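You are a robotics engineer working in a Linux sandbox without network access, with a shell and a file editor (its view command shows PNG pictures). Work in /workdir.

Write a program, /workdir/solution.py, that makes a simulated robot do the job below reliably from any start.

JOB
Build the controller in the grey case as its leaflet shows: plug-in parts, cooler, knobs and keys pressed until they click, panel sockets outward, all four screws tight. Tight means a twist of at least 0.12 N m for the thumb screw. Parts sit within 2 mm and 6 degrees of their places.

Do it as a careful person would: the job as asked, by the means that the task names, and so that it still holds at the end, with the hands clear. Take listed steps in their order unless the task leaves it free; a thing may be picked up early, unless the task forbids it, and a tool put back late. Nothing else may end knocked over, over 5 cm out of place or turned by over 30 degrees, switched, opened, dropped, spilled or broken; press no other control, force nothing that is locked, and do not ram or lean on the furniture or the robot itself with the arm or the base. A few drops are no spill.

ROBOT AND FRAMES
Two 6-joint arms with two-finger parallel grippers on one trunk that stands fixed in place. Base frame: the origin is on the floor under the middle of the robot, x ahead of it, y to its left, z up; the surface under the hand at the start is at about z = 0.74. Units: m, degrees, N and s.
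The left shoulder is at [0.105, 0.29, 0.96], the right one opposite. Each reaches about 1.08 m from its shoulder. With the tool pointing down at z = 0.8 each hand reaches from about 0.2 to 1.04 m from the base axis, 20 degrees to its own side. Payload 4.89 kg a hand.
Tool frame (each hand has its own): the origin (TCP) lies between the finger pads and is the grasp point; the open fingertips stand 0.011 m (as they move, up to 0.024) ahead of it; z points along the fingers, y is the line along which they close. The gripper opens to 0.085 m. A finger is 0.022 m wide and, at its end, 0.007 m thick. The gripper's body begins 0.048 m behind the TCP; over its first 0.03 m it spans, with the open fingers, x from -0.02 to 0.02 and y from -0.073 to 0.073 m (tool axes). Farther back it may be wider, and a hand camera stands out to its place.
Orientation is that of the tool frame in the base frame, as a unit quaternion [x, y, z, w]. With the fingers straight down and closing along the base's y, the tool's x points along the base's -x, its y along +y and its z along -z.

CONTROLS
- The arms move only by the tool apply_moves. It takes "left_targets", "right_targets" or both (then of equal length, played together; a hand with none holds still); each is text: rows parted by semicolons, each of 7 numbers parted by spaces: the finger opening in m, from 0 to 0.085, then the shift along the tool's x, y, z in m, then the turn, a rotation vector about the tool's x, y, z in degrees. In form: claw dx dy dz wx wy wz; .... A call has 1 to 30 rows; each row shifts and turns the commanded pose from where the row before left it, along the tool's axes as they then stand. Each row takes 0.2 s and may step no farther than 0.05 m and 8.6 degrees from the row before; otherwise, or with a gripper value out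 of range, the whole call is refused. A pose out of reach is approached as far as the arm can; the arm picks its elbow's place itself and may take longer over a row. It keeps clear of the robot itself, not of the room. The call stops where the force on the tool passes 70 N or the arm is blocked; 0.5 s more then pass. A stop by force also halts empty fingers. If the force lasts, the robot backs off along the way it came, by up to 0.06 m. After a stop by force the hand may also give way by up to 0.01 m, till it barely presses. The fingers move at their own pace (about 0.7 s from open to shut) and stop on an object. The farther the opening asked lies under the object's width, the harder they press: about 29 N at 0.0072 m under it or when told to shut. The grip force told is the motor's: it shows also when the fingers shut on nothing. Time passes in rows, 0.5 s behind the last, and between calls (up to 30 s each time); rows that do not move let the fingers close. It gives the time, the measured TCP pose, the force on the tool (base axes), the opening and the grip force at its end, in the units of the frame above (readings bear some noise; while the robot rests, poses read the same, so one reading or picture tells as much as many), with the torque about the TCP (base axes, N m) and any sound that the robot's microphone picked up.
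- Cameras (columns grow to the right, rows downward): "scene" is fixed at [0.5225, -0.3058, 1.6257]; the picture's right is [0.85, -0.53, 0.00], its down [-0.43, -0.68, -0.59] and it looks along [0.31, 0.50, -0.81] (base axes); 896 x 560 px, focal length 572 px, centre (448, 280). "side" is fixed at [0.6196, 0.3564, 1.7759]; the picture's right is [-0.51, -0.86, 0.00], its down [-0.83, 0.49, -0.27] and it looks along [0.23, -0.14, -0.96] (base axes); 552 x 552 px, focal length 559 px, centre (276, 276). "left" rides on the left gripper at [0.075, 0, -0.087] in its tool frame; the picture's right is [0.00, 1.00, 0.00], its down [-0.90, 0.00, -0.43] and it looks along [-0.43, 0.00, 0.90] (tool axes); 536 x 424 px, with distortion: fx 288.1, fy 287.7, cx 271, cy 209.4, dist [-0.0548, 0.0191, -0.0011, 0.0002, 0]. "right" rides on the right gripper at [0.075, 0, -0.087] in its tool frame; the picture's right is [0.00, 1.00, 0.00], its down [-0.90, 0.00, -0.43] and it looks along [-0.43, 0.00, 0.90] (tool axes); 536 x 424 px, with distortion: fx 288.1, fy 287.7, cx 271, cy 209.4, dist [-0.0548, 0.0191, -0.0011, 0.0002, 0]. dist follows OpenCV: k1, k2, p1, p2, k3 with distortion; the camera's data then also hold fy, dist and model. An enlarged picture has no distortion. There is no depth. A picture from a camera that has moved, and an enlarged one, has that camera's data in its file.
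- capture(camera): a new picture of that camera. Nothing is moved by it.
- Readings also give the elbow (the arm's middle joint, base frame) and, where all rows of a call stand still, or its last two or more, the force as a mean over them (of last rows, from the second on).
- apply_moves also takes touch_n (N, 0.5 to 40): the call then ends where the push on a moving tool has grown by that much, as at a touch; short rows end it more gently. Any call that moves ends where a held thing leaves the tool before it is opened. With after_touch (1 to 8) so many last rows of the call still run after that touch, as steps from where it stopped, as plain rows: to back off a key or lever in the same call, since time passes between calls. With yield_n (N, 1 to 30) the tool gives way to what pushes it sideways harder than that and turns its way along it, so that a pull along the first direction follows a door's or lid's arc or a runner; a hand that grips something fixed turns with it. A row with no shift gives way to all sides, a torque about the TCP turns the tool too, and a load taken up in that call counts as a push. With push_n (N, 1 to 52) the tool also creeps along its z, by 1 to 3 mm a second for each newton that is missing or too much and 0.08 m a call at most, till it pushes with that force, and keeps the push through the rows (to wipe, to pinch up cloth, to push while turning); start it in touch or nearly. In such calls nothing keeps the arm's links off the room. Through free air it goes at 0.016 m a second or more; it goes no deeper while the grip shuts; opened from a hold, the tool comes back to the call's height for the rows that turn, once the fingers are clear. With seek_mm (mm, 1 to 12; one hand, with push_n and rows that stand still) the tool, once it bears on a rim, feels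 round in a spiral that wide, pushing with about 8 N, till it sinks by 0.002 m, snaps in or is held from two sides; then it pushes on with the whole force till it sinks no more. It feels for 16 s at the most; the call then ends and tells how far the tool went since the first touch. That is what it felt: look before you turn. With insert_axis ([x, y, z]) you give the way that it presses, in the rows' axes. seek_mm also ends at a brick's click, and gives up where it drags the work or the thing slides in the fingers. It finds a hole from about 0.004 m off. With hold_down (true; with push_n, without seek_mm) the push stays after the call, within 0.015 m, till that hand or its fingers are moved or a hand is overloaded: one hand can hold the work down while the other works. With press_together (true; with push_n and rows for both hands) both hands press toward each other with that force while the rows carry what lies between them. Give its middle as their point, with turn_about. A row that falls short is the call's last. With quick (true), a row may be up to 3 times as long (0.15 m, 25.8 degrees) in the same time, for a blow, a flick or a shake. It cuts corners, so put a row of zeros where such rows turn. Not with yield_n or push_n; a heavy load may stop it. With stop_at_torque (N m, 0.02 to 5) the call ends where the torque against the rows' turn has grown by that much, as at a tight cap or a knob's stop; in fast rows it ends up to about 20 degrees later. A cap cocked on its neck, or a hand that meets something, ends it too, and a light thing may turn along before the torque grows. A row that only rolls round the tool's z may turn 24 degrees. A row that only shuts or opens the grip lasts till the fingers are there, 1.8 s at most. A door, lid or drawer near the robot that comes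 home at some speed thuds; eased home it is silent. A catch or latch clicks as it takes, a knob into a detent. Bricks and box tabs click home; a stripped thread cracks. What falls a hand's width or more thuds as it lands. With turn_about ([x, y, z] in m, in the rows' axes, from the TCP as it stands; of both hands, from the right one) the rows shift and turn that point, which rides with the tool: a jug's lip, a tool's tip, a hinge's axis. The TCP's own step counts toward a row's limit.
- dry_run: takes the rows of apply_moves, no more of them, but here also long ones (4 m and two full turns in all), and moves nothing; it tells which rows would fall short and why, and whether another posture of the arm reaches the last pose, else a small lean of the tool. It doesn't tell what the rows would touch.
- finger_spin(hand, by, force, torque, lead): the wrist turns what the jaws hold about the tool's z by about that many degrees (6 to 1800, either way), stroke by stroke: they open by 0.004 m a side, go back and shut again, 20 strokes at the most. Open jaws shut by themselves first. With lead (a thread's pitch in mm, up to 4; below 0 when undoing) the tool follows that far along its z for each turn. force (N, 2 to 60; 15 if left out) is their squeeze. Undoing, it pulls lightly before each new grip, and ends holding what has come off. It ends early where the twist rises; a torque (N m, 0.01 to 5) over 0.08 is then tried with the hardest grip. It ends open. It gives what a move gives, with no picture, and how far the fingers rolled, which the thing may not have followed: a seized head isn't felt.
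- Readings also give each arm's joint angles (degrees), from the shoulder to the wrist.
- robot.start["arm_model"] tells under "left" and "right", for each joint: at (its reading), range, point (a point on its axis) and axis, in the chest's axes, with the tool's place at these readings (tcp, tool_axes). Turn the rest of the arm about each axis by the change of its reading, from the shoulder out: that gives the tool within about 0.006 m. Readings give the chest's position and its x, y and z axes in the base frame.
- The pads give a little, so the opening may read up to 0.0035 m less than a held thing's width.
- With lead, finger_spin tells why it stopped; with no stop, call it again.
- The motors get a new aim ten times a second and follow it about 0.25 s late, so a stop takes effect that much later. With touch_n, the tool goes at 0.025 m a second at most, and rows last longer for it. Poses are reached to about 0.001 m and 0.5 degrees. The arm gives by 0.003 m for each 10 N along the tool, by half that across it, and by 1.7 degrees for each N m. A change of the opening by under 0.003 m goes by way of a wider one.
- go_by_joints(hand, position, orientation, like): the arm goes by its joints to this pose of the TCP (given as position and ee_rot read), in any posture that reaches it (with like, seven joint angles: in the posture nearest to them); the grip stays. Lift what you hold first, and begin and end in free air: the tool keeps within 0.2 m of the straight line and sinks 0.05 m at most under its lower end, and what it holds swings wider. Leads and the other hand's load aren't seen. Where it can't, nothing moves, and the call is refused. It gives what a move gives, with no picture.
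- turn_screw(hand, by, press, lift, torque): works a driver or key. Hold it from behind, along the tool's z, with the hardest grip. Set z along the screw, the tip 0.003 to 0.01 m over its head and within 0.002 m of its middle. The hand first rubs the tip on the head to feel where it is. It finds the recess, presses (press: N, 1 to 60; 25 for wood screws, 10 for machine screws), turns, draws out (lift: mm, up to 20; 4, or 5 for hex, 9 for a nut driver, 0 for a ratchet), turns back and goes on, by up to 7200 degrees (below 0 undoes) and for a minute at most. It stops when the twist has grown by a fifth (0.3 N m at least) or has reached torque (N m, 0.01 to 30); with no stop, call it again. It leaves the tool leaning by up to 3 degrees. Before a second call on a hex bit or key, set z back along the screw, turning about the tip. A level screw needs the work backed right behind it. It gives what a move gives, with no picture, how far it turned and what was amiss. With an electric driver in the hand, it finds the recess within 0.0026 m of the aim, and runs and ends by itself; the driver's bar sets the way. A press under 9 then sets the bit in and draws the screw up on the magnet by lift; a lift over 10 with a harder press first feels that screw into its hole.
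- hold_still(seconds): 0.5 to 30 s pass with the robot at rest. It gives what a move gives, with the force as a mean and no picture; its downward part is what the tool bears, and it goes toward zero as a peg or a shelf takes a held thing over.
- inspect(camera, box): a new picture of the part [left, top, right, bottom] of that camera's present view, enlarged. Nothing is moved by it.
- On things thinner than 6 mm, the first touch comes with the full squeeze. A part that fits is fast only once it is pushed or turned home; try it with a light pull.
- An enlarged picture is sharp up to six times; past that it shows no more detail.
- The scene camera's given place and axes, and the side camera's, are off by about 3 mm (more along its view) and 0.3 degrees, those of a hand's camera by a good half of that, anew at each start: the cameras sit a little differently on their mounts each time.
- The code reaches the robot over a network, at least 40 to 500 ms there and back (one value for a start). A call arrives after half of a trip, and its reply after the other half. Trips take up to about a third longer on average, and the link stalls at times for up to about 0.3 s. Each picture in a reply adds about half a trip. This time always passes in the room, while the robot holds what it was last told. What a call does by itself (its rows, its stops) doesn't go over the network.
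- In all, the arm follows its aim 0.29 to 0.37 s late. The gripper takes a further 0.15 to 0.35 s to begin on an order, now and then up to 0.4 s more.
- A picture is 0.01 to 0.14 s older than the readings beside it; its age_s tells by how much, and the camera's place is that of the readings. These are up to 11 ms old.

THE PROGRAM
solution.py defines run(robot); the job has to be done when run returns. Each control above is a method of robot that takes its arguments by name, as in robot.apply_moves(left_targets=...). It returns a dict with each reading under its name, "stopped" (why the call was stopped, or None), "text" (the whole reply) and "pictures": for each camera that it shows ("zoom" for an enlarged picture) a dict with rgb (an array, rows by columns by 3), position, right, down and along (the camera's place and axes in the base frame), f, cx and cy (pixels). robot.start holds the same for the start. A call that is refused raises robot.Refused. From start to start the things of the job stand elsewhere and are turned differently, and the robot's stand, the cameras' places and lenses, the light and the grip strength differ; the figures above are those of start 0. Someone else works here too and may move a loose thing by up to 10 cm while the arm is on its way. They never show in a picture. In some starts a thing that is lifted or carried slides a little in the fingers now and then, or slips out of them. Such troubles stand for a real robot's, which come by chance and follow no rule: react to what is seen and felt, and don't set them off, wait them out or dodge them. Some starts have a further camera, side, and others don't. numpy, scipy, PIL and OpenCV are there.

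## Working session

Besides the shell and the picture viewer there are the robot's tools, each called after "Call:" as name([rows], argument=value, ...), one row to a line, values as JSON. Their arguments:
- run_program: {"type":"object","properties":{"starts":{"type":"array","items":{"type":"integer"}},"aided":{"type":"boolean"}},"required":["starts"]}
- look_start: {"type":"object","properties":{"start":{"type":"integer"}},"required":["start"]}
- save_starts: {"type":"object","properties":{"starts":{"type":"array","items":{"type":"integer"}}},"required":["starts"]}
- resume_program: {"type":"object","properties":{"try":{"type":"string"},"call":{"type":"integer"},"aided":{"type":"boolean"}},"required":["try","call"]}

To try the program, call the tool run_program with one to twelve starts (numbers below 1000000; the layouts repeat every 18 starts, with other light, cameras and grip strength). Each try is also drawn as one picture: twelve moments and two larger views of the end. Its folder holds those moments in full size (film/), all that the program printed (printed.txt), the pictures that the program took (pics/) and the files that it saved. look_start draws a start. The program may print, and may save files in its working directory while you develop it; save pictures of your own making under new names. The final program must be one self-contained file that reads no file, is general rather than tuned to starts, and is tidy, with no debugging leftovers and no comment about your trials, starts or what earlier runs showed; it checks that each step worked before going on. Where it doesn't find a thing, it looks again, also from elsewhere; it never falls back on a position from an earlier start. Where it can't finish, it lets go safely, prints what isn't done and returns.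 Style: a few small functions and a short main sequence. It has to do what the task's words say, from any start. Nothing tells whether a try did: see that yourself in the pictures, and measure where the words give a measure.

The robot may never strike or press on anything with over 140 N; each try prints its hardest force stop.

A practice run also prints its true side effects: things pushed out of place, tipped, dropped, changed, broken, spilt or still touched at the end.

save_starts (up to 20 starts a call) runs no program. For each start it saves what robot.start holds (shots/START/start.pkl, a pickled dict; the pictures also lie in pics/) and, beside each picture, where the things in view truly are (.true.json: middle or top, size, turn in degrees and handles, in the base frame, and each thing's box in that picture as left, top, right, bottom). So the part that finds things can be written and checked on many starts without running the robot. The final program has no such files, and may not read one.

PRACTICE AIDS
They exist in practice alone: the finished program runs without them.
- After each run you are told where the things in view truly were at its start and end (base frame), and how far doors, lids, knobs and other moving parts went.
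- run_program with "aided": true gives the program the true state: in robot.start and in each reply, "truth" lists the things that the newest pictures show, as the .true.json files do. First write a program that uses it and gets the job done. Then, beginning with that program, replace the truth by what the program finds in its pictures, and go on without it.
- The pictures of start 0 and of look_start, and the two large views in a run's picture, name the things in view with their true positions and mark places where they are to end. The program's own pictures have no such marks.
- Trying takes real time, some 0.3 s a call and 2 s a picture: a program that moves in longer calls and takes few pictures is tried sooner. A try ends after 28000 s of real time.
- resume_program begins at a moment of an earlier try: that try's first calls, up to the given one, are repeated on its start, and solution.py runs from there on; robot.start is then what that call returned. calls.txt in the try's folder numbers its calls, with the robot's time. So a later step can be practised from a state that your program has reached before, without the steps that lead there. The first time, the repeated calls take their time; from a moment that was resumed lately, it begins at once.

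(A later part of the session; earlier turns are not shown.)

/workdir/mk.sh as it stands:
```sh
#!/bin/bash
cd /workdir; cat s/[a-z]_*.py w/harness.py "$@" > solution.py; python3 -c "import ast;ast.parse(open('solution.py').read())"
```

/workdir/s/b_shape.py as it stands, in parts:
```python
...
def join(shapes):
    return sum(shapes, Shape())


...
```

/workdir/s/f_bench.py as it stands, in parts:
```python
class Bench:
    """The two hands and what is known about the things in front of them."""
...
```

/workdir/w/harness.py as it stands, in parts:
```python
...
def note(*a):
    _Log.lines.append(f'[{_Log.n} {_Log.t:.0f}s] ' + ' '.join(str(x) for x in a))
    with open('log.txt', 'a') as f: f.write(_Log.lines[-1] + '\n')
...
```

```bash
cd /workdir; cat s/d_see.py s/e_find.py s/f_bench.py
```

```text
# ---------------------------------------------------------------- seeing

MOUNT = np.array([[0, -0.9027, -0.4302, 75], [1, 0, 0, 0], [0, -0.4302, 0.9027, -87], [0, 0, 0, 1]])
FLAT = np.array([10, 10, 0, 0, 0, 5])


class Picture:
    """One undistorted picture of the hand's camera."""

    def __init__(self, data, gap):
        self.image = cv2.GaussianBlur(np.asarray(data['rgb'], np.float32), (0, 0), 0.8)
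        self.pose = frame(*np.multiply(data['position'], 1000))
        self.pose[:3, :3] = Rotation.from_matrix(np.transpose([data['right'], data['down'], data['along']])).as_matrix()
        self.focal, self.centre = data['f'], np.array([data['cx'], data['cy']]) - 0.5
        self.tool = self.pose @ inv(MOUNT)
        self.fingers = gripper(gap).at(self.tool)

    def project(self, points, error):
        """Pixels of the points; error holds the mount's shift and turn and the focal length's excess in per cent."""
        seen = carried(inv(self.pose @ twist(error[:6])), points)
        return seen[:, :2] / np.maximum(seen[:, 2:], 1) * self.focal * (1 + error[6] / 100) + self.centre

    def shows(self, points, error, around):
        pixels = self.project(points, error)
        inside = ((pixels > 5) & (pixels < np.array(self.image.shape[1::-1]) - 6)).all(1)
        inside[inside] = ~(around + self.fingers).hides(points[inside], self.pose[:3, 3])
        return inside

    def sample(self, pixels):
        return cv2.remap(self.image, pixels.astype(np.float32), None, cv2.INTER_LINEAR, borderMode=cv2.BORDER_REPLICATE)


def profiles(picture, shape, pose, error, around, span):
    """For the visible samples: the contrast across the edge at each half pixel up to span away, and how far
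    the edge moves across itself with each of the pose's six and the camera's seven numbers."""
    placed = shape.at(pose)
    edges = shape.edges[picture.shows(placed.edges[:, :3], error, around + placed)]
    if not len(edges):
        return np.zeros((0, 4 * span + 1)), np.zeros((0, 13))

    def project(points, step):
        return picture.project(carried(pose @ twist(step[:6]), points), error + step[6:])

    pixels = project(edges[:, :3], np.zeros(13))
    along = project(edges[:, :3] + 0.1 * edges[:, 3:6], np.zeros(13)) - pixels
    along /= norm(along, axis=1)[:, None]
    across = np.c_[along[:, 1], -along[:, 0]]
    rates = np.transpose([((project(edges[:, :3], step) - pixels) * across).sum(1) * 100 for step in np.eye(13) / 100])
    offsets = np.arange(-2 * span - 1, 2 * span + 2)[:, None] / 2
    colour = sum(picture.sample((pixels + k * along)[:, None] + offsets * across[:, None]) for k in (-2, 0, 2)) / 3
    change = colour[:, 2:] - colour[:, :-2]
    return norm(change, axis=2) * (edges[:, 6:] * change.sum(2) >= 0), rates


def peaks(contrast):
    """The offset in pixels and the height of each profile's peak, near ones preferred."""
    n, rows = contrast.shape[1], np.arange(len(contrast))
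    inner = contrast[:, 1:-1]
    is_peak = (inner >= contrast[:, :-2]) & (inner >= contrast[:, 2:])
    k = (np.sqrt(inner) * is_peak * np.exp(-np.linspace(-1, 1, n - 2) ** 2)).argmax(1) + 1
    a, b, c = contrast[rows, k - 1], contrast[rows, k], contrast[rows, k + 1]
    shift = np.clip((a - c) / np.minimum(a - 2 * b + c, -1e-6), -1, 1) / 2
    return (k + shift - n // 2) / 2, b * is_peak[rows, k - 1]


def best_step(contrast, rates, reach, free):
    """Tries a grid of steps that move the edges by up to reach pixels; gives the one that meets most contrast."""
    gains = np.percentile(abs(rates[:, free]), 90, axis=0)
    grid = np.zeros((21 ** len(free), 13))
    grid[:, free] = np.array(list(itertools.product(np.linspace(-reach, reach, 21), repeat=len(free)))) / gains
    strength = cv2.GaussianBlur(np.sqrt(np.minimum(contrast, 25)), (0, 0), reach / 6, sigmaY=0.01)
    n = contrast.shape[1]
    k = np.clip(np.rint(2 * grid @ rates.T).astype(int) + n // 2, 0, n - 1)
    return grid[strength[np.arange(len(rates)), k].sum(1).argmax()]


def fit(pictures, shape, pose, error, around=Shape(), doubt=FLAT, reach=0, spans=(5, 3, 3, 3)):
    """Lays the shape's edges on the pictures, after a search of up to reach pixels.

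    doubt holds the spread of the pose's six numbers and, to calibrate, of the camera's seven.
    Gives the pose, the camera's error and the share of the visible samples that lie on an edge.
    """
    doubt = np.r_[doubt, np.zeros(13 - len(doubt))]
    total, share = np.zeros(13), 0
    for i, span in enumerate([2 * reach] * (reach > 0) + list(spans)):
        found = [profiles(p, shape, pose, error, around, span) for p in pictures]
        contrast, rates = (np.concatenate(part) for part in zip(*found))
        if len(rates) < 12:
            return pose, error, 0
        if reach and i == 0:
            some = slice(None, None, len(rates) // 400 + 1)
            step = best_step(contrast[some], rates[some], reach, [k for k in np.argsort(-doubt[:6])[:3] if doubt[k]])
        else:
            offset, height = peaks(contrast)
            step, scaled = np.zeros(13), rates * doubt
            for _ in range(6):
                weight = np.clip(height / 6 - 0.3, 0, 1) / (1 + ((offset - rates @ step) * 5 / span) ** 2)
                normal = scaled.T * weight
                step = doubt * np.linalg.solve(normal @ scaled + np.eye(13), normal @ offset - total / (doubt + 1e-9))
            share = np.mean((abs(offset - rates @ step) < 1) & (height > 3))
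        pose, error, total = pose @ twist(step[:6]), error + step[6:], total + step
    return pose, error, share


PLAN = np.stack(np.meshgrid(np.arange(500, 1100, 3), np.arange(-300, 700, 3)), -1)


def plan(pictures, error, z):
    """The bench from straight above, each spot taken from the nearest picture that shows it."""
    points = np.c_[PLAN.reshape(-1, 2), np.full(PLAN.size // 2, z)]
    image, nearest = np.zeros((len(points), 3), np.float32), np.full(len(points), np.inf)
    for picture in pictures:
        distance = norm(points - picture.pose[:3, 3], axis=1)
        use = picture.shows(points, error, Shape()) & (distance < nearest)
        image[use] = picture.sample(picture.project(points, error).reshape(PLAN.shape)).reshape(-1, 3)[use]
        nearest[use] = distance[use]
    return image.reshape(*PLAN.shape[:2], 3)


def colours(image):
    r, g, b = np.moveaxis(image + 1, -1, 0)
    return {'pink': r > 1.2 * g, 'green': (g > 1.06 * r) & (g > 1.04 * b),
            'grey': (r < 1.15 * g) & (b < 1.18 * r) & (g < 1.3 * r) & (g > 2)}


def likely_places(mask, size, z):
    """The few poses at which a rectangle of this size best covers the mask and has little of it around."""
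    x, y = np.meshgrid(*[np.arange(-48, 49) * 3.0] * 2)
    yaws, scores = np.arange(-150, -29, 3), []
    for c, s in zip(np.cos(np.radians(yaws)), np.sin(np.radians(yaws))):
        out = np.maximum(abs(c * x + s * y) - size[0] / 2, abs(c * y - s * x) - size[1] / 2)
        kernel = np.select([out < -15, out < 0, out < 15], [0.5, 1, -1]).astype(np.float32)
        scores.append(cv2.filter2D(mask.astype(np.float32), -1, kernel, borderType=cv2.BORDER_CONSTANT))
    best, turn = np.max(scores, 0), np.argmax(scores, 0)
    for _ in range(3):
        spot = np.unravel_index(best.argmax(), best.shape)
        yield frame(*PLAN[spot], z, yaws[turn[spot]])
        best[norm(PLAN - PLAN[spot], axis=2) < 90] = -np.inf


class Bench:
    """The two hands and what is known about the things in front of them."""

    def __init__(self, robot):
        self.robot, self.things = robot, make_things()
        self.hand, self.helper = Hand(robot, 'left'), Hand(robot, 'right')
        self.error, self.table = np.zeros(7), TABLE

    def whole(self, thing):
        """The thing's shape with all that is on it."""
        return thing.shape + join(self.whole(t).at(t.offset) for t in self.things.values() if t.base is thing)

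    def around(self, thing):
        """All else that may hide the thing."""
        def apart(other):
            return other is not thing and (not isinstance(other.base, Thing) or apart(other.base))
        return join(Shape(boxes=t.shape.boxes).at(t.pose) for t in self.things.values()
                    if apart(t) and t.root.offset is not None)

    def picture(self, points=None):
        """A picture of the hand's camera, enlarged to those of the points that are in view."""
        low, high = np.zeros(2), np.array([536, 424])
        if points is not None:
            seen = carried(inv(self.hand.at @ MOUNT), points)
            pixels = seen[:, :2] / np.maximum(seen[:, 2:], 1) * 288 + (271, 209)
            pixels = np.clip(pixels, 0, (536, 330))
            half = high / 2 * np.clip(max((np.ptp(pixels, axis=0) + 30) / high), 0.25, 1)
            middle = np.clip((pixels.min(0) + pixels.max(0)) / 2, half, high - half)
            low, high = middle - half, middle + half
        reply = self.robot.inspect(camera='left', box=[int(v) for v in (*low, *high)])
        return Picture(reply['pictures']['zoom'], self.hand.gap)

    def travel(self, goal, opening=None):
        """Goes up, across above all things, and to the goal."""
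        start, safe = self.hand.aim, self.table + 135
        way = [raised(pose, safe - pose[2, 3]) for pose in (start, goal) if pose[2, 3] < safe - 5]
        if norm(goal[:2, 3] - start[:2, 3]) < 15 and norm(between(start, goal)[3:]) < 10:
            way = []
        if not self.hand.move(*way, goal, opening=opening, rest=1):
            raise Trouble('the arm was stopped on its way')

    def survey(self, *things):
        """Finds these things afresh in pictures from high above; looks from elsewhere if one is missed."""
        for x, z, lean in (700, 390, 3), (640, 400, 12), (740, 330, -2):
            pictures = []
            for y in sorted((450, 180, -60), key=lambda y: y * np.sign(180 - self.hand.at[1, 3])):
                self.travel(tool(x, y, self.table + z, 0, lean))
                pictures.append(self.picture())
            masks = colours(plan(pictures, self.error, self.table + 13))
            things = [thing for thing in things if not self.find(thing, pictures, masks[thing.colour])]
            if not things:
                return
        raise Trouble(f'the {things[0].name} is not to be seen')

    def find(self, thing, pictures, mask):
        for guess in likely_places(mask, thing.size, self.table + thing.level):
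            pose, _, share = fit(pictures, self.whole(thing), guess, self.error, self.around(thing), reach=12)
            if share > 0.6:
                thing.offset = pose
                return True
        return False

    def calibrate(self):
        """Learns how the camera sits on the hand, and the table's height, from four views of the board."""
        board, pictures = self.things['board'], []
        for yaw, lean, distance in (-90, 15, 230), (0, -10, 200), (90, 15, 230), (150, -5, 260):
            self.travel(viewpoint(carried(board.pose, (0, 0, 5)), yaw, lean, distance))
            pictures.append(self.picture(board.shape.at(board.pose).edges[:, :3]))
        doubt = [10, 10, 3, 0, 0, 5, 2, 2, 2, 0.3, 0.3, 0.3, 0.6]
        pose, error, share = fit(pictures, board.shape, board.pose, self.error, doubt=doubt, spans=(14, 10, 7, 5, 3, 3, 3))
        if share < 0.8:
            raise Trouble('the board does not look as it should')
        rise = pose[2, 3] - board.pose[2, 3]
        for thing in self.things.values():
            if thing.base is None:
                thing.offset = raised(thing.offset, rise)
        board.offset, self.error, self.table = pose, error, self.table + rise

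    def look(self, thing):
        """Corrects the thing's pose by a close picture; gives the picture, or None if the thing is not there."""
        shape = self.whole(thing)
        picture = self.picture(shape.at(thing.pose).edges[:, :3])
        pose, _, share = fit([picture], shape, thing.pose, self.error, self.around(thing), reach=14)
        if share < 0.55:
            return None
        thing.root.offset = pose @ inv(thing.pose) @ thing.root.offset
        return picture

    def hover(self, thing, spot, opening=None):
        """Goes to the spot, given in the thing's frame, and makes sure that the thing is still there."""
        for _ in range(3):
            self.travel(thing.pose @ spot, opening)
            picture = self.look(thing)
            if picture:
                return picture
            self.survey(thing.root)
        raise Trouble(f'the {thing.name} is not where it was seen')


def viewpoint(point, yaw, lean, distance):
    """The tool's pose whose camera looks at the point from this distance."""
    pose = tool(0, 0, 0, yaw, lean)
    return frame(*(point - carried(pose @ MOUNT, (0, 0, distance)))) @ pose
```

```bash
cd /workdir; cat s/g_act.py s/h_run.py w/harness.py
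```

```text
# ---------------------------------------------------------------- sliding things into reach

PARKED = tool(400, -500, 1050)


def slide(bench, thing, way, span, height, lean, force):
    """Holds the thing between the shut fingers of both hands, span apart, and slides it along the way."""
    hands = {bench.hand: -1, bench.helper: 1}

    def hold(side, slack, rise=0):
        fingertip = frame(side * (span / 2 + slack), 0, height + rise, 90, roll=10 * side)
        return fingertip @ tool(0, 0, 0, 0, lean) @ frame(z=-tip(0))

    def go(slack, rise=0, step=40):
        if not play({hand: path([hand.aim, thing.pose @ hold(side, slack, rise)], step) for hand, side in hands.items()}):
            raise Trouble(f'a hand was stopped beside the {thing.name}')

    for hand in hands:
        hand.opening = 0
    go(7, 100)
    go(7, step=15)
    for squeeze in 1.5, 2.5, 3.5, 4.5, 5.5:
        go(-squeeze)
        if sum((thing.pose[:3, 0] * side) @ hand.force for hand, side in hands.items()) > 2 * force:
            poses = path([thing.pose, *way], 10)
            play({hand: [pose @ hold(side, -squeeze) for pose in poses] for hand, side in hands.items()})
            thing.offset = way[-1]
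            break
    go(7)
    go(7, 120)
    bench.helper.move(PARKED)


def outline(thing, pose, margin=0):
    return carried(pose, rim(0, 0, 0, *np.add(thing.size, 2 * margin)).edges[:, :3])


def bring_case(bench):
    case, board, cover = (bench.things[name] for name in ('case', 'board', 'cover'))
    y = (outline(board, board.pose)[:, 1].min() + outline(cover, cover.pose)[:, 1].max()) / 2
    bench.hover(case, viewpoint(np.array([0, 0, 20]), 90, 8, 260))
    slide(bench, case, [frame(690, y, bench.table, -90)], 221.2, 36, 25, 14)


def lane(bench):
    """The poses by which the panel pad passes the cover to the room behind the case."""
    pad, cover = bench.things['panel pad'], bench.things['cover']
    (_, y, z), yaw = pad.pose[:3, 3], heading(pad.pose)

    def clear(pose):
        return not (abs(carried(inv(cover.pose), outline(pad, pose, 10))[:, :2]) < np.divide(cover.size, 2)).all(1).any()

    way = [pad.pose]
    for k in np.linspace(0, 1, 7)[1:]:
        poses = [frame(x, y + k * (150 - y), z, yaw + min(1, 2 * k) * (-90 - yaw)) for x in range(860, 1000, 5)]
        way.append(next(filter(clear, poses), poses[-1]))
    return way


def bring_panel_pad(bench):
    pad = bench.things['panel pad']
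    bench.hover(pad, viewpoint(np.array([0, 0, 0]), 75, 18, 260))
    way = lane(bench)
    slide(bench, pad, way, 220.8, -6.5, 12, 8)
    return way


# ---------------------------------------------------------------- building in one part

def fetch(bench, part):
    hand = bench.hand
    source = part.base or part
    bench.hover(source, raised(inv(source.pose) @ part.pose @ part.grasp, 55), part.width + 9)
    grasp = part.pose @ part.grasp
    hand.move(raised(grasp, 22))
    if not hand.move(grasp, touch_n=5):
        raise Trouble(f'the fingers met something over the {part.name}')
    hand.grip(0)
    miss = between(grasp, hand.at) * [1, 0, 1, 0, 1, 0]
    part.base, part.offset = hand, inv(part.grasp @ twist(miss))
    in_hand(bench, part)
    hand.move(raised(hand.aim, 15), step=5)


def in_hand(bench, part):
    shape = part.shape.at(part.offset)
    picture = bench.picture(shape.at(bench.hand.at).edges[:, :3])
    fit([picture], shape, picture.tool, bench.error, doubt=[3, 0.3, 3, 0, 3, 0], spans=(8, 5, 3, 3))


def place(bench, part):
    hand, host = bench.hand, part.host
    if part.name != 'cover':
        bench.hover(host, raised(part.seat @ inv(part.offset), 62))
    else:
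        bench.travel(host.pose @ raised(part.seat @ inv(part.offset), 62))
    in_hand(bench, part)
    goal = host.pose @ part.seat @ inv(part.offset)
    if part.name == 'fan':
        hand.move(raised(host.pose @ frame(-3) @ part.seat @ inv(part.offset), 62))
        hand.move(raised(host.pose @ frame(-3) @ part.seat @ inv(part.offset), part.lead + 4), step=15)
    else:
        hand.move(raised(goal, part.lead + 5), step=15)
    hand.settle(raised(goal, part.lead + 3))
    note('over', between(goal, hand.at))
    hand.push(6, 1 + part.lead / 14)
    note('light', between(goal, hand.at))
    if part.press:
        hand.push(part.press, 2)
        note('hard', between(goal, hand.at))
    in_hand(bench, part)
    if part.name.startswith('screw'):
        for i in range(2):
            hand.read(bench.robot.finger_spin(hand='left', by=1800, torque=0.16, lead=1))
            hand.aim = hand.at
            note('spin', between(goal, hand.at))
    part.base, part.offset = host, part.seat
    hand.grip(part.width + 8)
    if part.press:
        top = part.pose @ frame(*part.grasp[:2, 3]) @ tool(0, 0, tip(0), heading(part.grasp) + 180)
        hand.move(raised(top, 8))
        hand.grip(0)
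        hand.push(part.press, 2.4)
        note('top', between(top, hand.at))
    hand.move(raised(hand.aim, 50), rest=1)
    bench.look(host)


def run(robot):
    bench = Bench(robot)
    things = bench.things
    bench.helper.move(PARKED)
    bench.survey(*[thing for thing in things.values() if thing.base is None])
    bench.calibrate()
    bring_case(bench)
    for part in things.values():
        if isinstance(part, Part):
            if part.name == 'black panel':
                way = bring_panel_pad(bench)
            if part.name == 'cover':
                bench.hover(part.host, viewpoint(np.array([0, 0, 40]), 90, 0, 230))
            fetch(bench, part)
            place(bench, part)


# ---- development harness
import time as _time, pickle as _pickle, sys as _sys
np.set_printoptions(precision=2, suppress=True, linewidth=220)
class _Log:
    n = 0; t = 0; lines = []; robot = None; pic = 0; bench = None
def note(*a):
    _Log.lines.append(f'[{_Log.n} {_Log.t:.0f}s] ' + ' '.join(str(x) for x in a))
    with open('log.txt', 'a') as f: f.write(_Log.lines[-1] + '\n')
class _Proxy:
    def __init__(s, r): s._r = r; s.start = r.start; s.Refused = r.Refused
    def __getattr__(s, name):
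        def call(**kw):
            r = getattr(s._r, name)(**kw); _Log.n += 1; _Log.t = r.get('time', _Log.t)
            if 'left_position' in r:
                extra = [l[:330] for l in r['text'].split('\n') if l and not l.startswith(('left_', 'right_', 'time', 'chest', 'left joints', 'right joints'))]
                opts = {k: v for k, v in kw.items() if 'targets' not in k}
                rows = kw.get('left_targets', kw.get('right_targets', '')).count(';') + 1
                note('   .', name[:6], rows, opts or '', np.array(r['left_position']) * 1e3, 'f', np.array(r['left_ft_force']), f"g {r['left_finger_gap']*1e3:.1f}/{r['left_grasp_force']:.0f}", *extra)
            return r
        return call
_fit = fit
def fit(pictures, shape, pose, error, around=Shape(), **kw):
    out = _fit(pictures, shape, pose, error, around, **kw)
    who = _sys._getframe(1).f_code.co_name
    note('  fit', who, between(pose, out[0]), f'{out[2]:.2f}', out[1] if who == 'calibrate' else '')
    p = pictures[-1]; im = np.clip(p.image[..., ::-1], 0, 255).astype(np.uint8).copy(); S = shape.at(out[0]); k = p.shows(S.edges[:, :3], out[1], around + S)
    if k.any():
        o, h = peaks(profiles(p, shape, out[0], out[1], around, 3)[0])
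        for u, oo, hh in zip(p.project(S.edges[k, :3], out[1]), o, h): cv2.circle(im, (int(u[0] * 8), int(u[1] * 8)), 9, (0, 255, 0) if abs(oo) < 1 and hh > 3 else (0, 0, 255), -1, cv2.LINE_AA, 3)
    cv2.imwrite(f'fit{_Log.n:04d}_{who}.jpg', im)
    with open(f'fit{_Log.n:04d}_{who}.pkl', 'wb') as f: _pickle.dump(dict(edges=shape.edges, boxes=shape.boxes, around=around.boxes, pose=pose, error=error, kw=kw, gap=_Log.bench.hand.gap, cam=[p.pose for p in pictures]), f)
    return out
def _state(b):
    return dict(things={n: (getattr(t.base, 'name', t.base and 'hand'), t.offset) for n, t in b.things.items()}, error=b.error, table=b.table, opening=b.hand.opening,
                extra={k: v for k, v in vars(b).items() if k in ('way', 'homes')})
def _restore(b, path):
    s = _pickle.load(open(path, 'rb')); b.error, b.table, b.hand.opening = s['error'], s['table'], s['opening']; vars(b).update(s['extra'])
    for n, (base, off) in s['things'].items(): b.things[n].base, b.things[n].offset = (b.hand if base == 'hand' else b.things.get(base)), off
def _traced(f):
    def g(bench, *a, **k):
        note('==', f.__name__, *[x.name for x in a if hasattr(x, 'name')])
        with open(f'state{_Log.n:04d}.pkl', 'wb') as o: _pickle.dump(_state(bench), o)
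        return f(bench, *a, **k)
    return g
for _n in ('fetch', 'place', 'slide', 'bring_panel_pad', 'build_in', 'recover', 'tighten', 'press_home'):
    if _n in globals(): globals()[_n] = _traced(globals()[_n])
_Bench = Bench
class Bench(_Bench):
    def __init__(s, robot): _Bench.__init__(s, robot); _Log.bench = s
_run = run
def run(robot):
    t0 = _time.time()
    try: globals().get('test', _run)(_Proxy(robot))
    except Trouble as e: print('TROUBLE', e); note('TROUBLE', e)
    note('real', round(_time.time() - t0))
```

```bash
cd /workdir; cut -c1-330 runs/015_start6/log.txt | head -150
```

```text
[1 3s]    . apply_ 11  [ 617.4  363.3 1028.4] f [-0.1 -0.4  0.3] g 85.2/0
[2 5s]    . apply_ 5  [ 697.9  447.8 1129. ] f [ 0.2  0.6 -0.5] g 85.2/0
[4 8s]    . apply_ 8  [ 703.6  184.8 1130.1] f [ 1.5  1.  -0.4] g 85.2/0
[6 10s]    . apply_ 8  [ 697.3  -61.  1133.8] f [-0.1  0.2  0. ] g 85.2/0
[7 10s]   fit find [-3.89  0.64  0.    0.    0.   -3.05] 0.24 
[7 10s]   fit find [0.03 4.65 0.   0.   0.   0.94] 0.86 
[7 10s]   fit find [-0.82  1.61  0.    0.    0.    0.59] 0.80 
[7 10s]   fit find [ 0.47  2.47  0.    0.    0.   -0.51] 0.95 
[7 10s]   fit find [0.52 1.07 0.   0.   0.   1.7 ] 0.87 
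[7 10s]   fit find [ 0.76 -1.27  0.    0.    0.    0.55] 0.97 
[8 20s]    . apply_ 16  [662.8 449.4 869. ] f [0.3 0.5 0.4] g 85.2/0
[10 24s]    . apply_ 15  [670.4 398.9 853.5] f [ 0.  -0.4 -0.2] g 85.2/0
[12 28s]    . apply_ 14  [661.5 344.3 871.1] f [-0.1 -0.7 -0.4] g 85.2/0
[14 31s]    . apply_ 9  [683.8 387.  911.2] f [0.3 0.4 0.2] g 85.2/0
[15 31s]   fit calibrate [ 3.49  0.4  -0.84  0.    0.   -0.16] 0.97 [-0.62  1.24  2.05  0.09 -0.29 -0.1  -0.26]
[16 35s]    . apply_ 17  [846.3 157.6 901.1] f [0.1 0.1 0.5] g 85.2/0
[17 35s]   fit look [ 3.63 -1.3   0.    0.    0.    0.09] 0.89 
[17 35s] == slide case
[18 41s]    . apply_ 20  [837.1 283.9 898.9] f [ 0.7 -0.4 -0.5] g 0.0/24
[19 43s]    . apply_ 7  [835.8 284.5 798.6] f [-0.3 -0.1  0.6] g 0.0/24
[20 44s]    . apply_ 1  [839.6 278.1 797.5] f [-2.2  5.6 -0.3] g 0.0/24
[21 45s]    . apply_ 1  [839.6 277.9 797.5] f [-4.   9.5  1.7] g 0.0/23
[22 46s]    . apply_ 1  [839.6 277.9 797.5] f [-4.6  8.   1.9] g 0.0/23
[23 47s]    . apply_ 1  [839.6 277.9 797.5] f [-5.  11.5  1.2] g 0.0/23
[24 48s]    . apply_ 1  [840.2 276.5 797.5] f [-8.  12.4  3.3] g 0.0/24
[25 49s]    . apply_ 1  [835.6 283.1 797.6] f [0.4 0.6 0.5] g 0.0/24
[26 51s]    . apply_ 3  [836.5 283.3 917.8] f [ 0.5 -0.2  0. ] g 0.0/24
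[27 56s]    . apply_ 20  [836.5 283.  917.8] f [0.2 1.2 0.2] g 0.0/24
[27 56s] == fetch board
[28 58s]    . apply_ 8  [657.1 392.8 838.5] f [1.1 0.5 0.5] g 38.8/0
[29 58s]   fit look [ 0.07 -0.05  0.    0.    0.    0.01] 0.95 
[30 60s]    . apply_ 1  [658.  393.9 805.9] f [0.9 0.4 0.1] g 38.8/0
[31 62s]    . apply_ 1 {'touch_n': 5} [657.8 394.  782. ] f [-0.4  0.3  0.1] g 38.8/0
[32 63s]    . apply_ 1  [657.8 394.  782.1] f [-0.4 -0.7 -0.4] g 29.8/28
[33 63s]   fit in_hand [-0.04 -0.13  0.64  0.   -0.15  0.  ] 0.92 
[34 65s]    . apply_ 4  [657.9 394.1 796.4] f [-0.8 -0.2 -0.1] g 29.8/29
[34 65s] == place board
[35 68s]    . apply_ 13  [891.  175.7 842. ] f [ 0.2  0.1 -1.7] g 29.8/28
[36 68s]   fit look [ 1.91 -0.4   0.    0.    0.   -0.06] 0.92 
[37 68s]   fit in_hand [-0.05 -0.11  0.78 -0.    0.01  0.  ] 0.95 
[38 71s]    . apply_ 4  [895.3 172.2 791. ] f [ 0.7  0.1 -0.7] g 29.8/29
[39 72s]    . apply_ 1  [892.3 173.8 790.9] f [ 1.4  0.6 -0.7] g 29.8/29
[39 72s] over [ -0.06   0.32 -12.7   -0.04  -0.24  -0.09]
[40 74s]    . apply_ 9 {'push_n': 6} [892.4 173.7 786.9] f [0.5 0.6 4.2] g 29.8/29
[40 74s] light [-0.1   0.19 -8.7   0.61  0.02 -0.09]
[41 74s]   fit in_hand [-0.   -0.17  0.73  0.   -0.07 -0.  ] 0.91 
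[42 76s]    . apply_ 1  [892.3 173.8 786.9] f [-0.1  0.6  0.1] g 38.5/0
[43 78s]    . apply_ 3  [894.5 173.8 831.7] f [0.1 0.1 0. ] g 38.5/0
[44 78s]   fit look [ 0.06  0.08  0.    0.    0.   -0.04] 0.93 
[44 78s] == fetch battery
[45 82s]    . apply_ 11  [888.5 416.9 841.2] f [-0.5 -0.6  0.6] g 38.5/0
[46 82s]   fit look [ 4.   -1.05  0.    0.    0.   -0.11] 0.87 
[47 83s]    . apply_ 1  [890.5 411.4 809.9] f [-0.3 -0.3 -0.2] g 38.5/0
[48 85s]    . apply_ 1 {'touch_n': 5} [888.9 412.8 785.4] f [-0.2  0.  -0.8] g 38.5/0
[49 86s]    . apply_ 1  [888.8 412.8 785.6] f [-0.5  0.8  0. ] g 28.8/29
[50 86s]   fit in_hand [ 2.07 -0.05 -2.83 -0.    0.2  -0.  ] 0.80 
[51 88s]    . apply_ 3  [888.2 414.2 799.7] f [ 0.6  0.2 -0.7] g 28.8/28
[51 88s] == place battery
[52 90s]    . apply_ 11  [939.  174.2 872.6] f [ 0.1 -0.1 -0.9] g 28.8/29 left hand out of reach, approached as far as the arm can: row 9 (row 9: joint 3 at its end (1 is at the shoulder); short by 0.03 m and 1.0 degrees)
[53 90s]   fit look [-0.22  0.08  0.    0.    0.   -0.08] 0.85 
[54 90s]   fit in_hand [ 0.65  0.03 -0.86 -0.    0.19 -0.  ] 0.65 
[55 93s]    . apply_ 6  [941.4 161.6 848.3] f [ 0.1 -0.9 -1. ] g 28.8/29 left hand out of reach, approached as far as the arm can: row 3 (row 3: joint 3 at its end (1 is at the shoulder); short by 0.013 m and 0.0 degrees)
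[56 94s]    . apply_ 2  [942.7 152.5 825.3] f [-0.1  0.1 -0.2] g 28.8/29 left hand out of reach, approached as far as the arm can: row 2 (row 2: joint 3 at its end (1 is at the shoulder); short by 0.026 m and 1.0 degrees)
[57 95s]    . apply_ 1  [942.9 149.6 816.6] f [-0.3 -0.4 -1.2] g 28.8/29 left hand out of reach, approached as far as the arm can: row 1 (row 1: joint 3 at its end (1 is at the shoulder); short by 0.019 m and 1.0 degrees)
[58 96s]    . apply_ 1  [943.2 147.1 812.5] f [-0.2  0.3  0.1] g 28.8/29 left hand out of reach, approached as far as the arm can: row 1 (row 1: joint 3 at its end (1 is at the shoulder); short by 0.014 m and 1.0 degrees)
[59 97s]    . apply_ 1  [943.2 144.2 807.4] f [-0.7  0.3  0. ] g 28.8/29 left hand out of reach, approached as far as the arm can: row 1 (row 1: joint 3 at its end (1 is at the shoulder); short by 0.008 m and 1.0 degrees)
[60 98s]    . apply_ 1  [943.  144.7 805.5] f [-0.6 -0.5  0. ] g 28.8/29 left hand out of reach, approached as far as the arm can: row 1 (row 1: joint 3 at its end (1 is at the shoulder); short by 0.008 m and 1.0 degrees)
[61 99s]    . apply_ 1  [943.3 142.7 804.3] f [ 0.5  0.8 -0.7] g 28.8/29 left hand out of reach, approached as far as the arm can: row 1 (row 1: joint 3 at its end (1 is at the shoulder); short by 0.008 m and 1.0 degrees)
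[62 100s]    . apply_ 1  [943.4 143.  802.9] f [ 0.3 -1.  -0.7] g 28.8/29 left hand out of reach, approached as far as the arm can: row 1 (row 1: joint 3 at its end (1 is at the shoulder); short by 0.006 m and 1.0 degrees)
[63 101s]    . apply_ 1  [943.4 143.  803. ] f [ 0.1  0.2 -0.3] g 28.8/29 left hand out of reach, approached as far as the arm can: row 1 (row 1: joint 3 at its end (1 is at the shoulder); short by 0.006 m and 1.0 degrees)
[64 102s]    . apply_ 1  [943.5 142.  802. ] f [ 0.3 -0.1 -0.6] g 28.8/29 left hand out of reach, approached as far as the arm can: row 1 (row 1: joint 3 at its end (1 is at the shoulder); short by 0.006 m and 1.0 degrees)
[65 104s]    . apply_ 1  [943.5 142.3 802.1] f [0.1 0.2 0.4] g 28.8/29 left hand out of reach, approached as far as the arm can: row 1 (row 1: joint 3 at its end (1 is at the shoulder); short by 0.005 m and 1.0 degrees)
[66 104s]    . apply_ 1  [943.5 142.3 802.1] f [-0.3  0.  -0.4] g 28.8/29 left hand out of reach, approached as far as the arm can: row 1 (row 1: joint 3 at its end (1 is at the shoulder); short by 0.006 m and 1.0 degrees)
[67 106s]    . apply_ 1  [943.5 142.2 802.1] f [ 1.1 -0.6  0.5] g 28.8/28 left hand out of reach, approached as far as the arm can: row 1 (row 1: joint 3 at its end (1 is at the shoulder); short by 0.005 m and 1.0 degrees)
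[68 107s]    . apply_ 1  [943.6 142.4 801. ] f [-0.7 -0.7  0.4] g 28.8/29 left hand out of reach, approached as far as the arm can: row 1 (row 1: joint 3 at its end (1 is at the shoulder); short by 0.006 m and 1.0 degrees)
[69 108s]    . apply_ 1  [943.5 142.4 801. ] f [ 0.   0.1 -0.1] g 28.8/28 left hand out of reach, approached as far as the arm can: row 1 (row 1: joint 3 at its end (1 is at the shoulder); short by 0.006 m and 1.0 degrees)
[69 108s] over [ 3.83  4.13 -9.3   0.6  -0.57  0.03]
[70 110s]    . apply_ 9 {'push_n': 6} [943.7 142.2 798.6] f [-0.2 -0.1  5.7] g 28.8/29
[70 110s] light [ 3.73  3.87 -6.9   0.53 -0.82  0.03]
[71 113s]    . apply_ 11 {'push_n': 30} [945.  142.1 793.7] f [-0.4  2.3 27. ] g 28.8/28
[71 113s] hard [ 2.6   3.23 -2.    0.57 -1.52  0.03]
[72 113s]   fit in_hand [-0.15  0.13 -0.73 -0.    0.05 -0.  ] 0.28 
[73 116s]    . apply_ 1  [945.5 141.9 793.9] f [ 0.7  0.2 -0.2] g 36.8/0
[74 117s]    . apply_ 1  [944.6 142.1 794.2] f [-0.3  0.5  0.4] g 36.8/0 left hand out of reach, approached as far as the arm can: row 1 (row 1: joint 3 at its end (1 is at the shoulder); short by 0.007 m and 2.0 degrees)
[75 118s]    . apply_ 1  [944.5 142.1 794.2] f [-0.6  1.  -0.7] g 0.0/23
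[76 122s]    . apply_ 13 {'push_n': 30} [945.3 141.9 783.8] f [-8.3  2.5 29.6] g 0.0/19
[76 122s] top [ 3.69  2.92 24.16  0.97 -1.19  0.03]
[77 124s]    . apply_ 3  [943.4 141.4 815. ] f [ 0.3  0.6 -0.2] g 0.0/24
[78 124s]   fit look [0.08 0.17 0.   0.   0.   0.09] 0.81 
[78 124s] == fetch power brick
[79 126s]    . apply_ 13  [941.7 142.6 834. ] f [ 0.1 -0.2 -0.7] g 41.4/0 left hand out of reach, approached as far as the arm can: row 1 (row 1: joint 3 at its end (1 is at the shoulder); short by 0.01 m and 0.0 degrees)
[80 126s]   fit look [ 0. -0.  0.  0.  0. -0.] 0.00 
[81 127s]    . apply_ 14  [941.5 142.5 845.4] f [-0.6  0.3  0. ] g 41.4/0 left hand out of reach, approached as far as the arm can: row 1 (row 1: joint 3 at its end (1 is at the shoulder); short by 0.01 m and 0.0 degrees)
[83 130s]    . apply_ 11  [ 701.4  180.5 1129.9] f [-0.4  0.6  0.9] g 41.4/0
[85 133s]    . apply_ 8  [ 697.3  450.6 1128.8] f [-0.2 -0.5 -0.6] g 41.4/0
[86 133s]   fit find [-0.19  2.43  0.    0.    0.    0.58] 0.81 
[87 138s]    . apply_ 10  [878.4 458.3 836.1] f [-1.   0.3 -1.1] g 41.4/0
[88 138s]   fit look [ 0.58 -1.02  0.    0.    0.   -0.08] 0.92 
[89 139s]    . apply_ 1  [874.6 457.9 805.1] f [-0.4 -0.6  0.7] g 41.4/0
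[90 141s]    . apply_ 1 {'touch_n': 5} [873.5 458.3 779.4] f [-0.1  0.   0.3] g 41.4/0
[91 143s]    . apply_ 1  [873.5 458.3 779.6] f [-1.2 -0.2 -0.1] g 32.1/28
[92 143s]   fit in_hand [ 0.49 -0.06  0.32  0.   -0.93 -0.  ] 1.00 
[93 144s]    . apply_ 3  [874.4 460.1 793.5] f [ 0.4 -0.9  0. ] g 32.1/29
[93 144s] == place power brick
[94 148s]    . apply_ 11  [900.8 240.8 847.8] f [-0.2  0.9 -0.6] g 32.1/29
[95 148s]   fit look [ 0.38  0.04  0.    0.    0.   -0.02] 0.88 
[96 148s]   fit in_hand [ 0.51 -0.06  0.32 -0.   -1.01  0.  ] 1.00 
[97 150s]    . apply_ 4  [902.6 240.7 797.9] f [ 0.3 -0.8  0.2] g 32.1/28
[98 151s]    . apply_ 1  [903.4 240.4 796.9] f [-0.4 -0.5 -0.4] g 32.1/29
[99 152s]    . apply_ 1  [903.2 239.3 795.9] f [-0.2  0.2 -0.2] g 32.1/29
[100 153s]    . apply_ 1  [902.6 240.5 796.6] f [-0.3 -0.1 -0.1] g 32.1/29
[101 154s]    . apply_ 1  [903.  240.2 795.2] f [-0.2 -0.8 -0.2] g 32.1/29
[102 155s]    . apply_ 1  [903.4 238.9 796.1] f [-0.3 -0.2 -0.1] g 32.1/28
[103 156s]    . apply_ 1  [902.7 239.5 795.4] f [0.3 0.  0.6] g 32.1/29
[103 156s] over [ 0.13 -0.19 -9.8  -0.04 -0.   -0.03]
[104 158s]    . apply_ 9 {'push_n': 6} [902.8 239.5 791.8] f [-1.8  0.1  5. ] g 32.1/29
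[104 158s] light [ 0.06 -0.23 -6.2  -0.04 -0.   -0.03]
[105 162s]    . apply_ 11 {'push_n': 30} [903.4 240.6 782.4] f [-7.7  3.7 26.6] g 32.1/29 heard: snap
[105 162s] hard [-0.89  0.52  3.21 -0.08 -0.36 -0.15]
[106 162s]   fit in_hand [ 1.25 -0.02 -3.48  0.    3.    0.  ] 0.76 
[107 164s]    . apply_ 1  [903.7 240.9 782.5] f [ 0.9 -0.1 -0.8] g 39.8/0
[108 165s]    . apply_ 1  [902.5 239.2 796. ] f [-0.2  0.6  0.3] g 39.8/0
[109 166s]    . apply_ 1  [902.3 240.  796. ] f [-1.6  2.4  1. ] g 32.2/29
[110 170s]    . apply_ 13 {'push_n': 30} [903.5 240.8 789.7] f [-9.   3.9 27.2] g 32.2/29
[110 170s] top [ 0.19  0.66 12.26 -0.11 -0.02 -0.15]
[111 172s]    . apply_ 3  [902.  236.7 821.6] f [-0.5  1.1 -1. ] g 32.2/29
[112 172s]   fit look [-3.04  1.17  0.    0.    0.   -1.9 ] 0.26 
[112 172s] == fetch relay
[113 177s]    . apply_ 15  [859.9 509.  841.2] f [ 0.   0.  -1.2] g 32.2/8
[114 177s]   fit look [-0.32  0.19  0.    0.    0.    0.03] 0.56 
[115 178s]    . apply_ 1  [860.1 506.1 808.7] f [0.2 1.1 8.7] g 32.2/9
[116 179s]    . apply_ 1 {'touch_n': 5} [859.9 505.9 803.5] f [-0.2 -0.6 -1.3] g 32.2/7 stopped in row 1 (left hand): the force on the tool changed by as much as was asked; the commanded pose now lies on the row's line, as far along as the tool got
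[116 179s] TROUBLE the fingers met something over the relay
[116 179s] real 217
```

View /workdir/runs/015_start6/film.png

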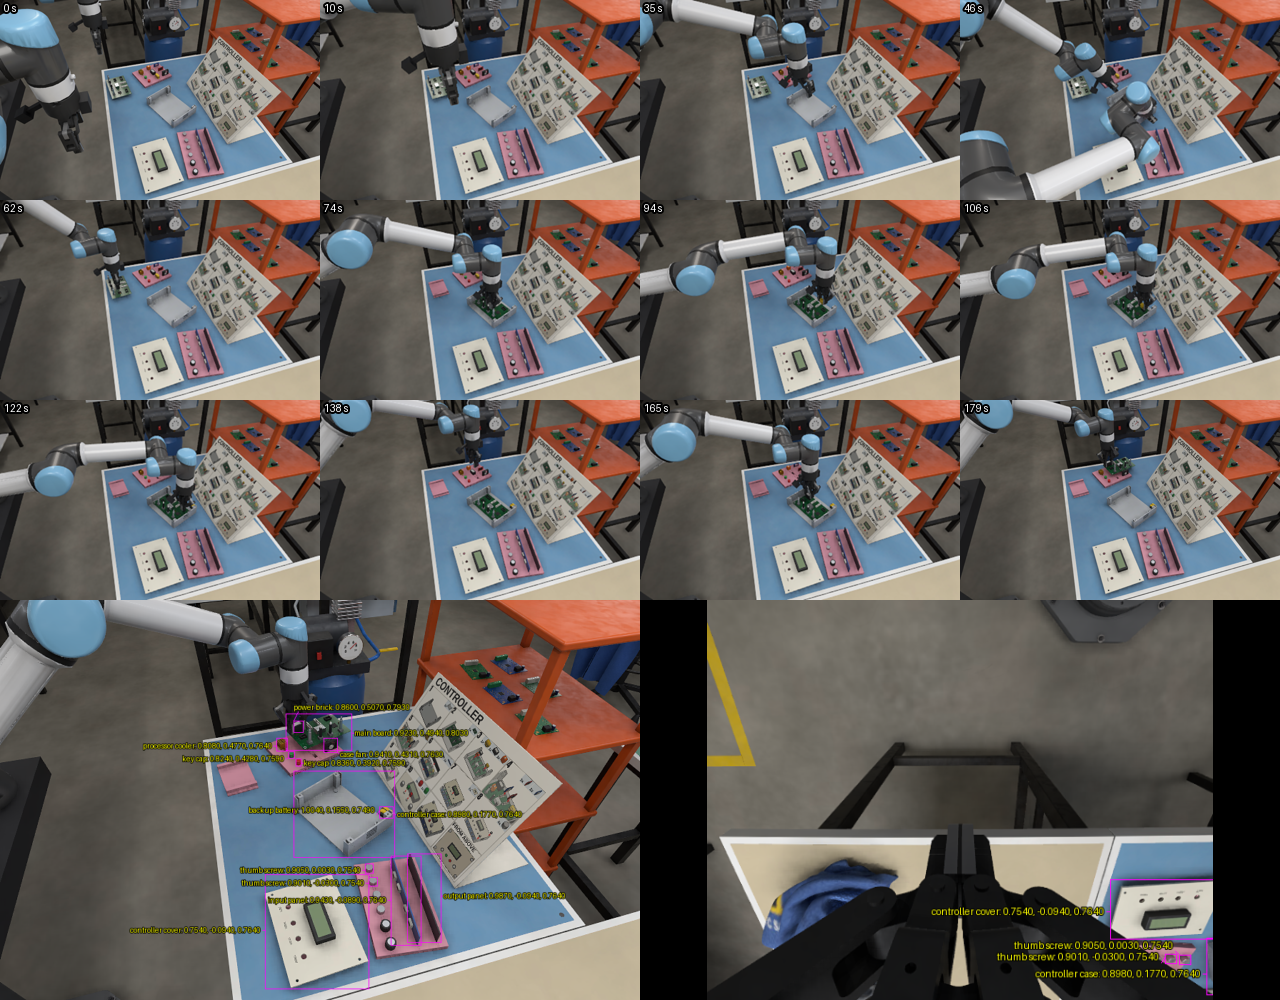

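```bash
cd /workdir; sed -n '38,44p;103,112p' runs/015_start6/calls.txt | cut -c1-420
```

```text
38 70.7 s apply_moves
39 71.7 s apply_moves
40 74.3 s apply_moves
41 74.5 s inspect
42 76.5 s apply_moves
43 77.9 s apply_moves
44 78.1 s inspect
103 155.9 s apply_moves
104 158.5 s apply_moves
105 161.6 s apply_moves
106 161.7 s inspect
107 164.1 s apply_moves
108 165.1 s apply_moves
109 166.5 s apply_moves
110 170.0 s apply_moves
111 171.6 s apply_moves
112 171.7 s inspect
```

```bash
cd /workdir; cat > w/t1.py <<'EOF'
def test(robot):
    bench = Bench(robot); hand = bench.hand
    hand.opening = 0
    def mv(dz, n=1, rest=0, g=None, **k):
        if g is not None: hand.opening = g
        rows = ';'.join([f'{hand.opening/1000} 0 0 {dz/n/1000} 0 0 0'] * n + [f'{hand.opening/1000} 0 0 0 0 0 0'] * rest)
        note('dz', dz); r = robot.apply_moves(left_targets=rows, **k); return r
    r = mv(0, 9, push_n=6); note(r['text'])
    robot.hold_still(seconds=1)
    mv(-0.01); mv(-1); mv(-1); mv(-5); mv(-5)
    mv(0, 15, push_n=6)
    r = mv(0, 11, push_n=25); note(r['text'])
    robot.hold_still(seconds=1)
    mv(0, g=40)
    mv(-0.01); mv(-1); mv(-1); mv(-5); mv(-5); mv(-5); mv(-10); mv(-10)
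    mv(0, g=0)
    mv(20, 4, touch_n=5)
    mv(-5)
    mv(20, 4, touch_n=30)
    robot.hold_still(seconds=1)
    mv(-1); mv(-5); mv(-5)
EOF
./mk.sh w/t1.py
```

```text
(no output)
```

Call:
resume_program(try="015_start6", call=103)

```text
start 6: the program ran to its end; ended at 194 s after 27 calls; force stops 0; side effects: wj ctrl power is still touched; picture: runs/016_start6/film.png
truly, at the start (base frame, m): controller case middle [0.897, 0.179, 0.764], turned -65.0 degrees; main board middle [0.664, 0.396, 0.78], turned -83.0 degrees; case fan middle [0.941, 0.431, 0.763], turned -72.0 degrees; input panel middle [0.943, -0.089, 0.764], turned -97.0 degrees; output panel middle [0.987, -0.094, 0.764], turned -97.0 degrees; controller cover middle [0.754, -0.094, 0.764], turned -87.0 degrees; plug-in relay middle [0.859, 0.505, 0.761], turned 18.0 degrees; power brick middle [0.875, 0.46, 0.759], turned -72.0 degrees; radio card middle [0.911, 0.522, 0.761], turned -72.0 degrees; input card middle [0.926, 0.477, 0.761], turned 108.0 degrees; backup battery middle [0.89, 0.414, 0.762], turned -72.0 degrees; processor cooler middle [0.808, 0.477, 0.764], turned -72.0 degrees; key cap middle [0.824, 0.428, 0.759], turned -72.0 degrees; key cap middle [0.836, 0.392, 0.759], turned -72.0 degrees; thumb screw middle [0.905, 0.003, 0.754], turned -97.0 degrees; thumb screw middle [0.901, -0.03, 0.754], turned -97.0 degrees
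truly, at the end (base frame, m): controller case middle [0.898, 0.177, 0.764], turned -65.0 degrees; main board middle [0.898, 0.177, 0.777], turned -65.0 degrees; case fan middle [0.941, 0.431, 0.763], turned -72.0 degrees; input panel middle [0.943, -0.089, 0.764], turned -97.0 degrees; output panel middle [0.987, -0.094, 0.764], turned -97.0 degrees; controller cover middle [0.754, -0.094, 0.764], turned -87.0 degrees; plug-in relay middle [0.859, 0.505, 0.761], turned 18.0 degrees; power brick middle [0.905, 0.24, 0.77], turned -64.0 degrees; radio card middle [0.911, 0.522, 0.761], turned -72.0 degrees; input card middle [0.926, 0.477, 0.761], turned 108.0 degrees; backup battery middle [1.013, 0.176, 0.747], turned -60.0 degrees; processor cooler middle [0.808, 0.477, 0.764], turned -72.0 degrees; key cap middle [0.824, 0.428, 0.759], turned -72.0 degrees; key cap middle [0.836, 0.392, 0.759], turned -72.0 degrees; thumb screw middle [0.905, 0.003, 0.754], turned -97.0 degrees; thumb screw middle [0.901, -0.03, 0.754], turned -97.0 degrees
```

```bash
cd /workdir; cut -c1-330 runs/016_start6/log.txt | grep -v '^right\|^chest\|^left_\(ee\|elbow\|joint\)'
```

```text
[0 0s] dz 0
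[1 158s]    . apply_ 9 {'push_n': 6} [906.3 240.1 801.9] f [-0.6 -0.6  5.7] g 32.0/29
[1 158s] time: 157.7
left_position: [0.9063, 0.2401, 0.8019]
left_ft_force: [-0.6, -0.6, 5.7]
left_mean force: [-0.95, 0.2, 4.38]
left_torque: [-0.09, 0.03, -0.02]
left_finger_gap: 0.032
left_grasp_force: 28.7
left joints allow a turn about the tool's z of: [200.0, -140.0]
[2 159s]    . hold_s 1 {'seconds': 1} [906.4 240.1 801.9] f [-0.6  1.   4.5] g 32.0/29
[2 159s] dz -0.01
[3 160s]    . apply_ 1  [906.5 240.  801.9] f [ 0.6 -0.2  5.1] g 32.0/29
[3 160s] dz -1
[4 161s]    . apply_ 1  [906.2 240.1 802. ] f [1.7 0.1 3. ] g 32.0/28
[4 161s] dz -1
[5 162s]    . apply_ 1  [906.  240.1 802. ] f [1.4 0.2 3.2] g 32.0/28
[5 162s] dz -5
[6 163s]    . apply_ 1  [904.4 238.3 804.8] f [-0.1  0.8 -0.5] g 32.0/28
[6 163s] dz -5
[7 164s]    . apply_ 1  [905.8 239.2 810.8] f [ 0.1  0.4 -1.4] g 32.0/29
[7 164s] dz 0
[8 168s]    . apply_ 15 {'push_n': 6} [906.1 239.1 801.8] f [-0.6  0.1  5.6] g 32.0/28
[8 168s] dz 0
[9 171s]    . apply_ 11 {'push_n': 25} [907.5 240.2 798.5] f [-2.5  3.9 24.4] g 32.3/29
[9 171s] time: 171.3
left_position: [0.9075, 0.2402, 0.7985]
left_ft_force: [-2.5, 3.9, 24.4]
left_mean force: [-3.89, 3.38, 20.92]
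left_torque: [-0.06, 0.05, 0.01]
left_finger_gap: 0.0323
left_grasp_force: 28.9
left joints allow a turn about the tool's z of: [200.0, -140.0]
[10 173s]    . hold_s 1 {'seconds': 1} [907.7 239.8 798.5] f [-2.1  3.2 24.6] g 32.3/29
[10 173s] dz 0
[11 175s]    . apply_ 1  [907.8 239.9 799.3] f [ 0.1 -0.4 -0.2] g 40.5/0
[11 175s] dz -0.01
[12 176s]    . apply_ 1  [907.7 239.9 799.3] f [0.1 0.6 0.2] g 40.5/0
[12 176s] dz -1
[13 177s]    . apply_ 1  [905.6 239.6 785.3] f [-0.4  0.5  0.5] g 40.5/0
[13 177s] dz -1
[14 178s]    . apply_ 1  [905.6 239.8 786.6] f [-0.1 -0.5  0.1] g 40.5/0
[14 178s] dz -5
[15 179s]    . apply_ 1  [905.3 238.6 791. ] f [-0.1 -0.3 -0.2] g 40.5/0
[15 179s] dz -5
[16 180s]    . apply_ 1  [905.3 238.6 796.4] f [ 0.4 -0.3  0.1] g 40.5/0
[16 180s] dz -5
[17 181s]    . apply_ 1  [905.5 238.9 801.4] f [0.1 0.4 0.3] g 40.5/0
[17 181s] dz -10
[18 182s]    . apply_ 1  [905.1 238.5 811.1] f [-0.1 -0.3 -0.7] g 40.5/0
[18 182s] dz -10
[19 183s]    . apply_ 1  [905.3 238.9 821.4] f [ 0.3  0.5 -0.1] g 40.5/0
[19 183s] dz 0
[20 185s]    . apply_ 1  [905.3 238.8 821.4] f [-0.8  0.5  0. ] g 0.2/22
[20 185s] dz 20
[21 186s]    . apply_ 4 {'touch_n': 5} [904.3 238.8 807.9] f [-0.4  1.4  1.3] g 0.2/21 stopped in row 4 (left hand): the force on the tool changed by as much as was asked; the commanded pose now lies on the row's line, as far along as the tool got
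[21 186s] dz -5
[22 188s]    . apply_ 1  [904.5 239.2 812.1] f [ 0.1 -0.2 -0.1] g 0.2/21
[22 188s] dz 20
[23 189s]    . apply_ 4 {'touch_n': 30} [905.  238.8 807.2] f [-9.5  1.1 27.9] g 0.2/22
[24 191s]    . hold_s 1 {'seconds': 1} [905.1 238.9 807.2] f [-9.1  1.3 27.7] g 0.2/22
[24 191s] dz -1
[25 192s]    . apply_ 1  [905.1 238.8 807.2] f [-9.9  2.4 24.6] g 0.2/22
[25 192s] dz -5
[26 193s]    . apply_ 1  [904.8 238.8 807.4] f [-4.8  1.3 16.1] g 0.2/22
[26 193s] dz -5
[27 194s]    . apply_ 1  [904.8 238.5 807.8] f [-4.2  0.1  8.8] g 0.2/22
[27 194s] real 51
```

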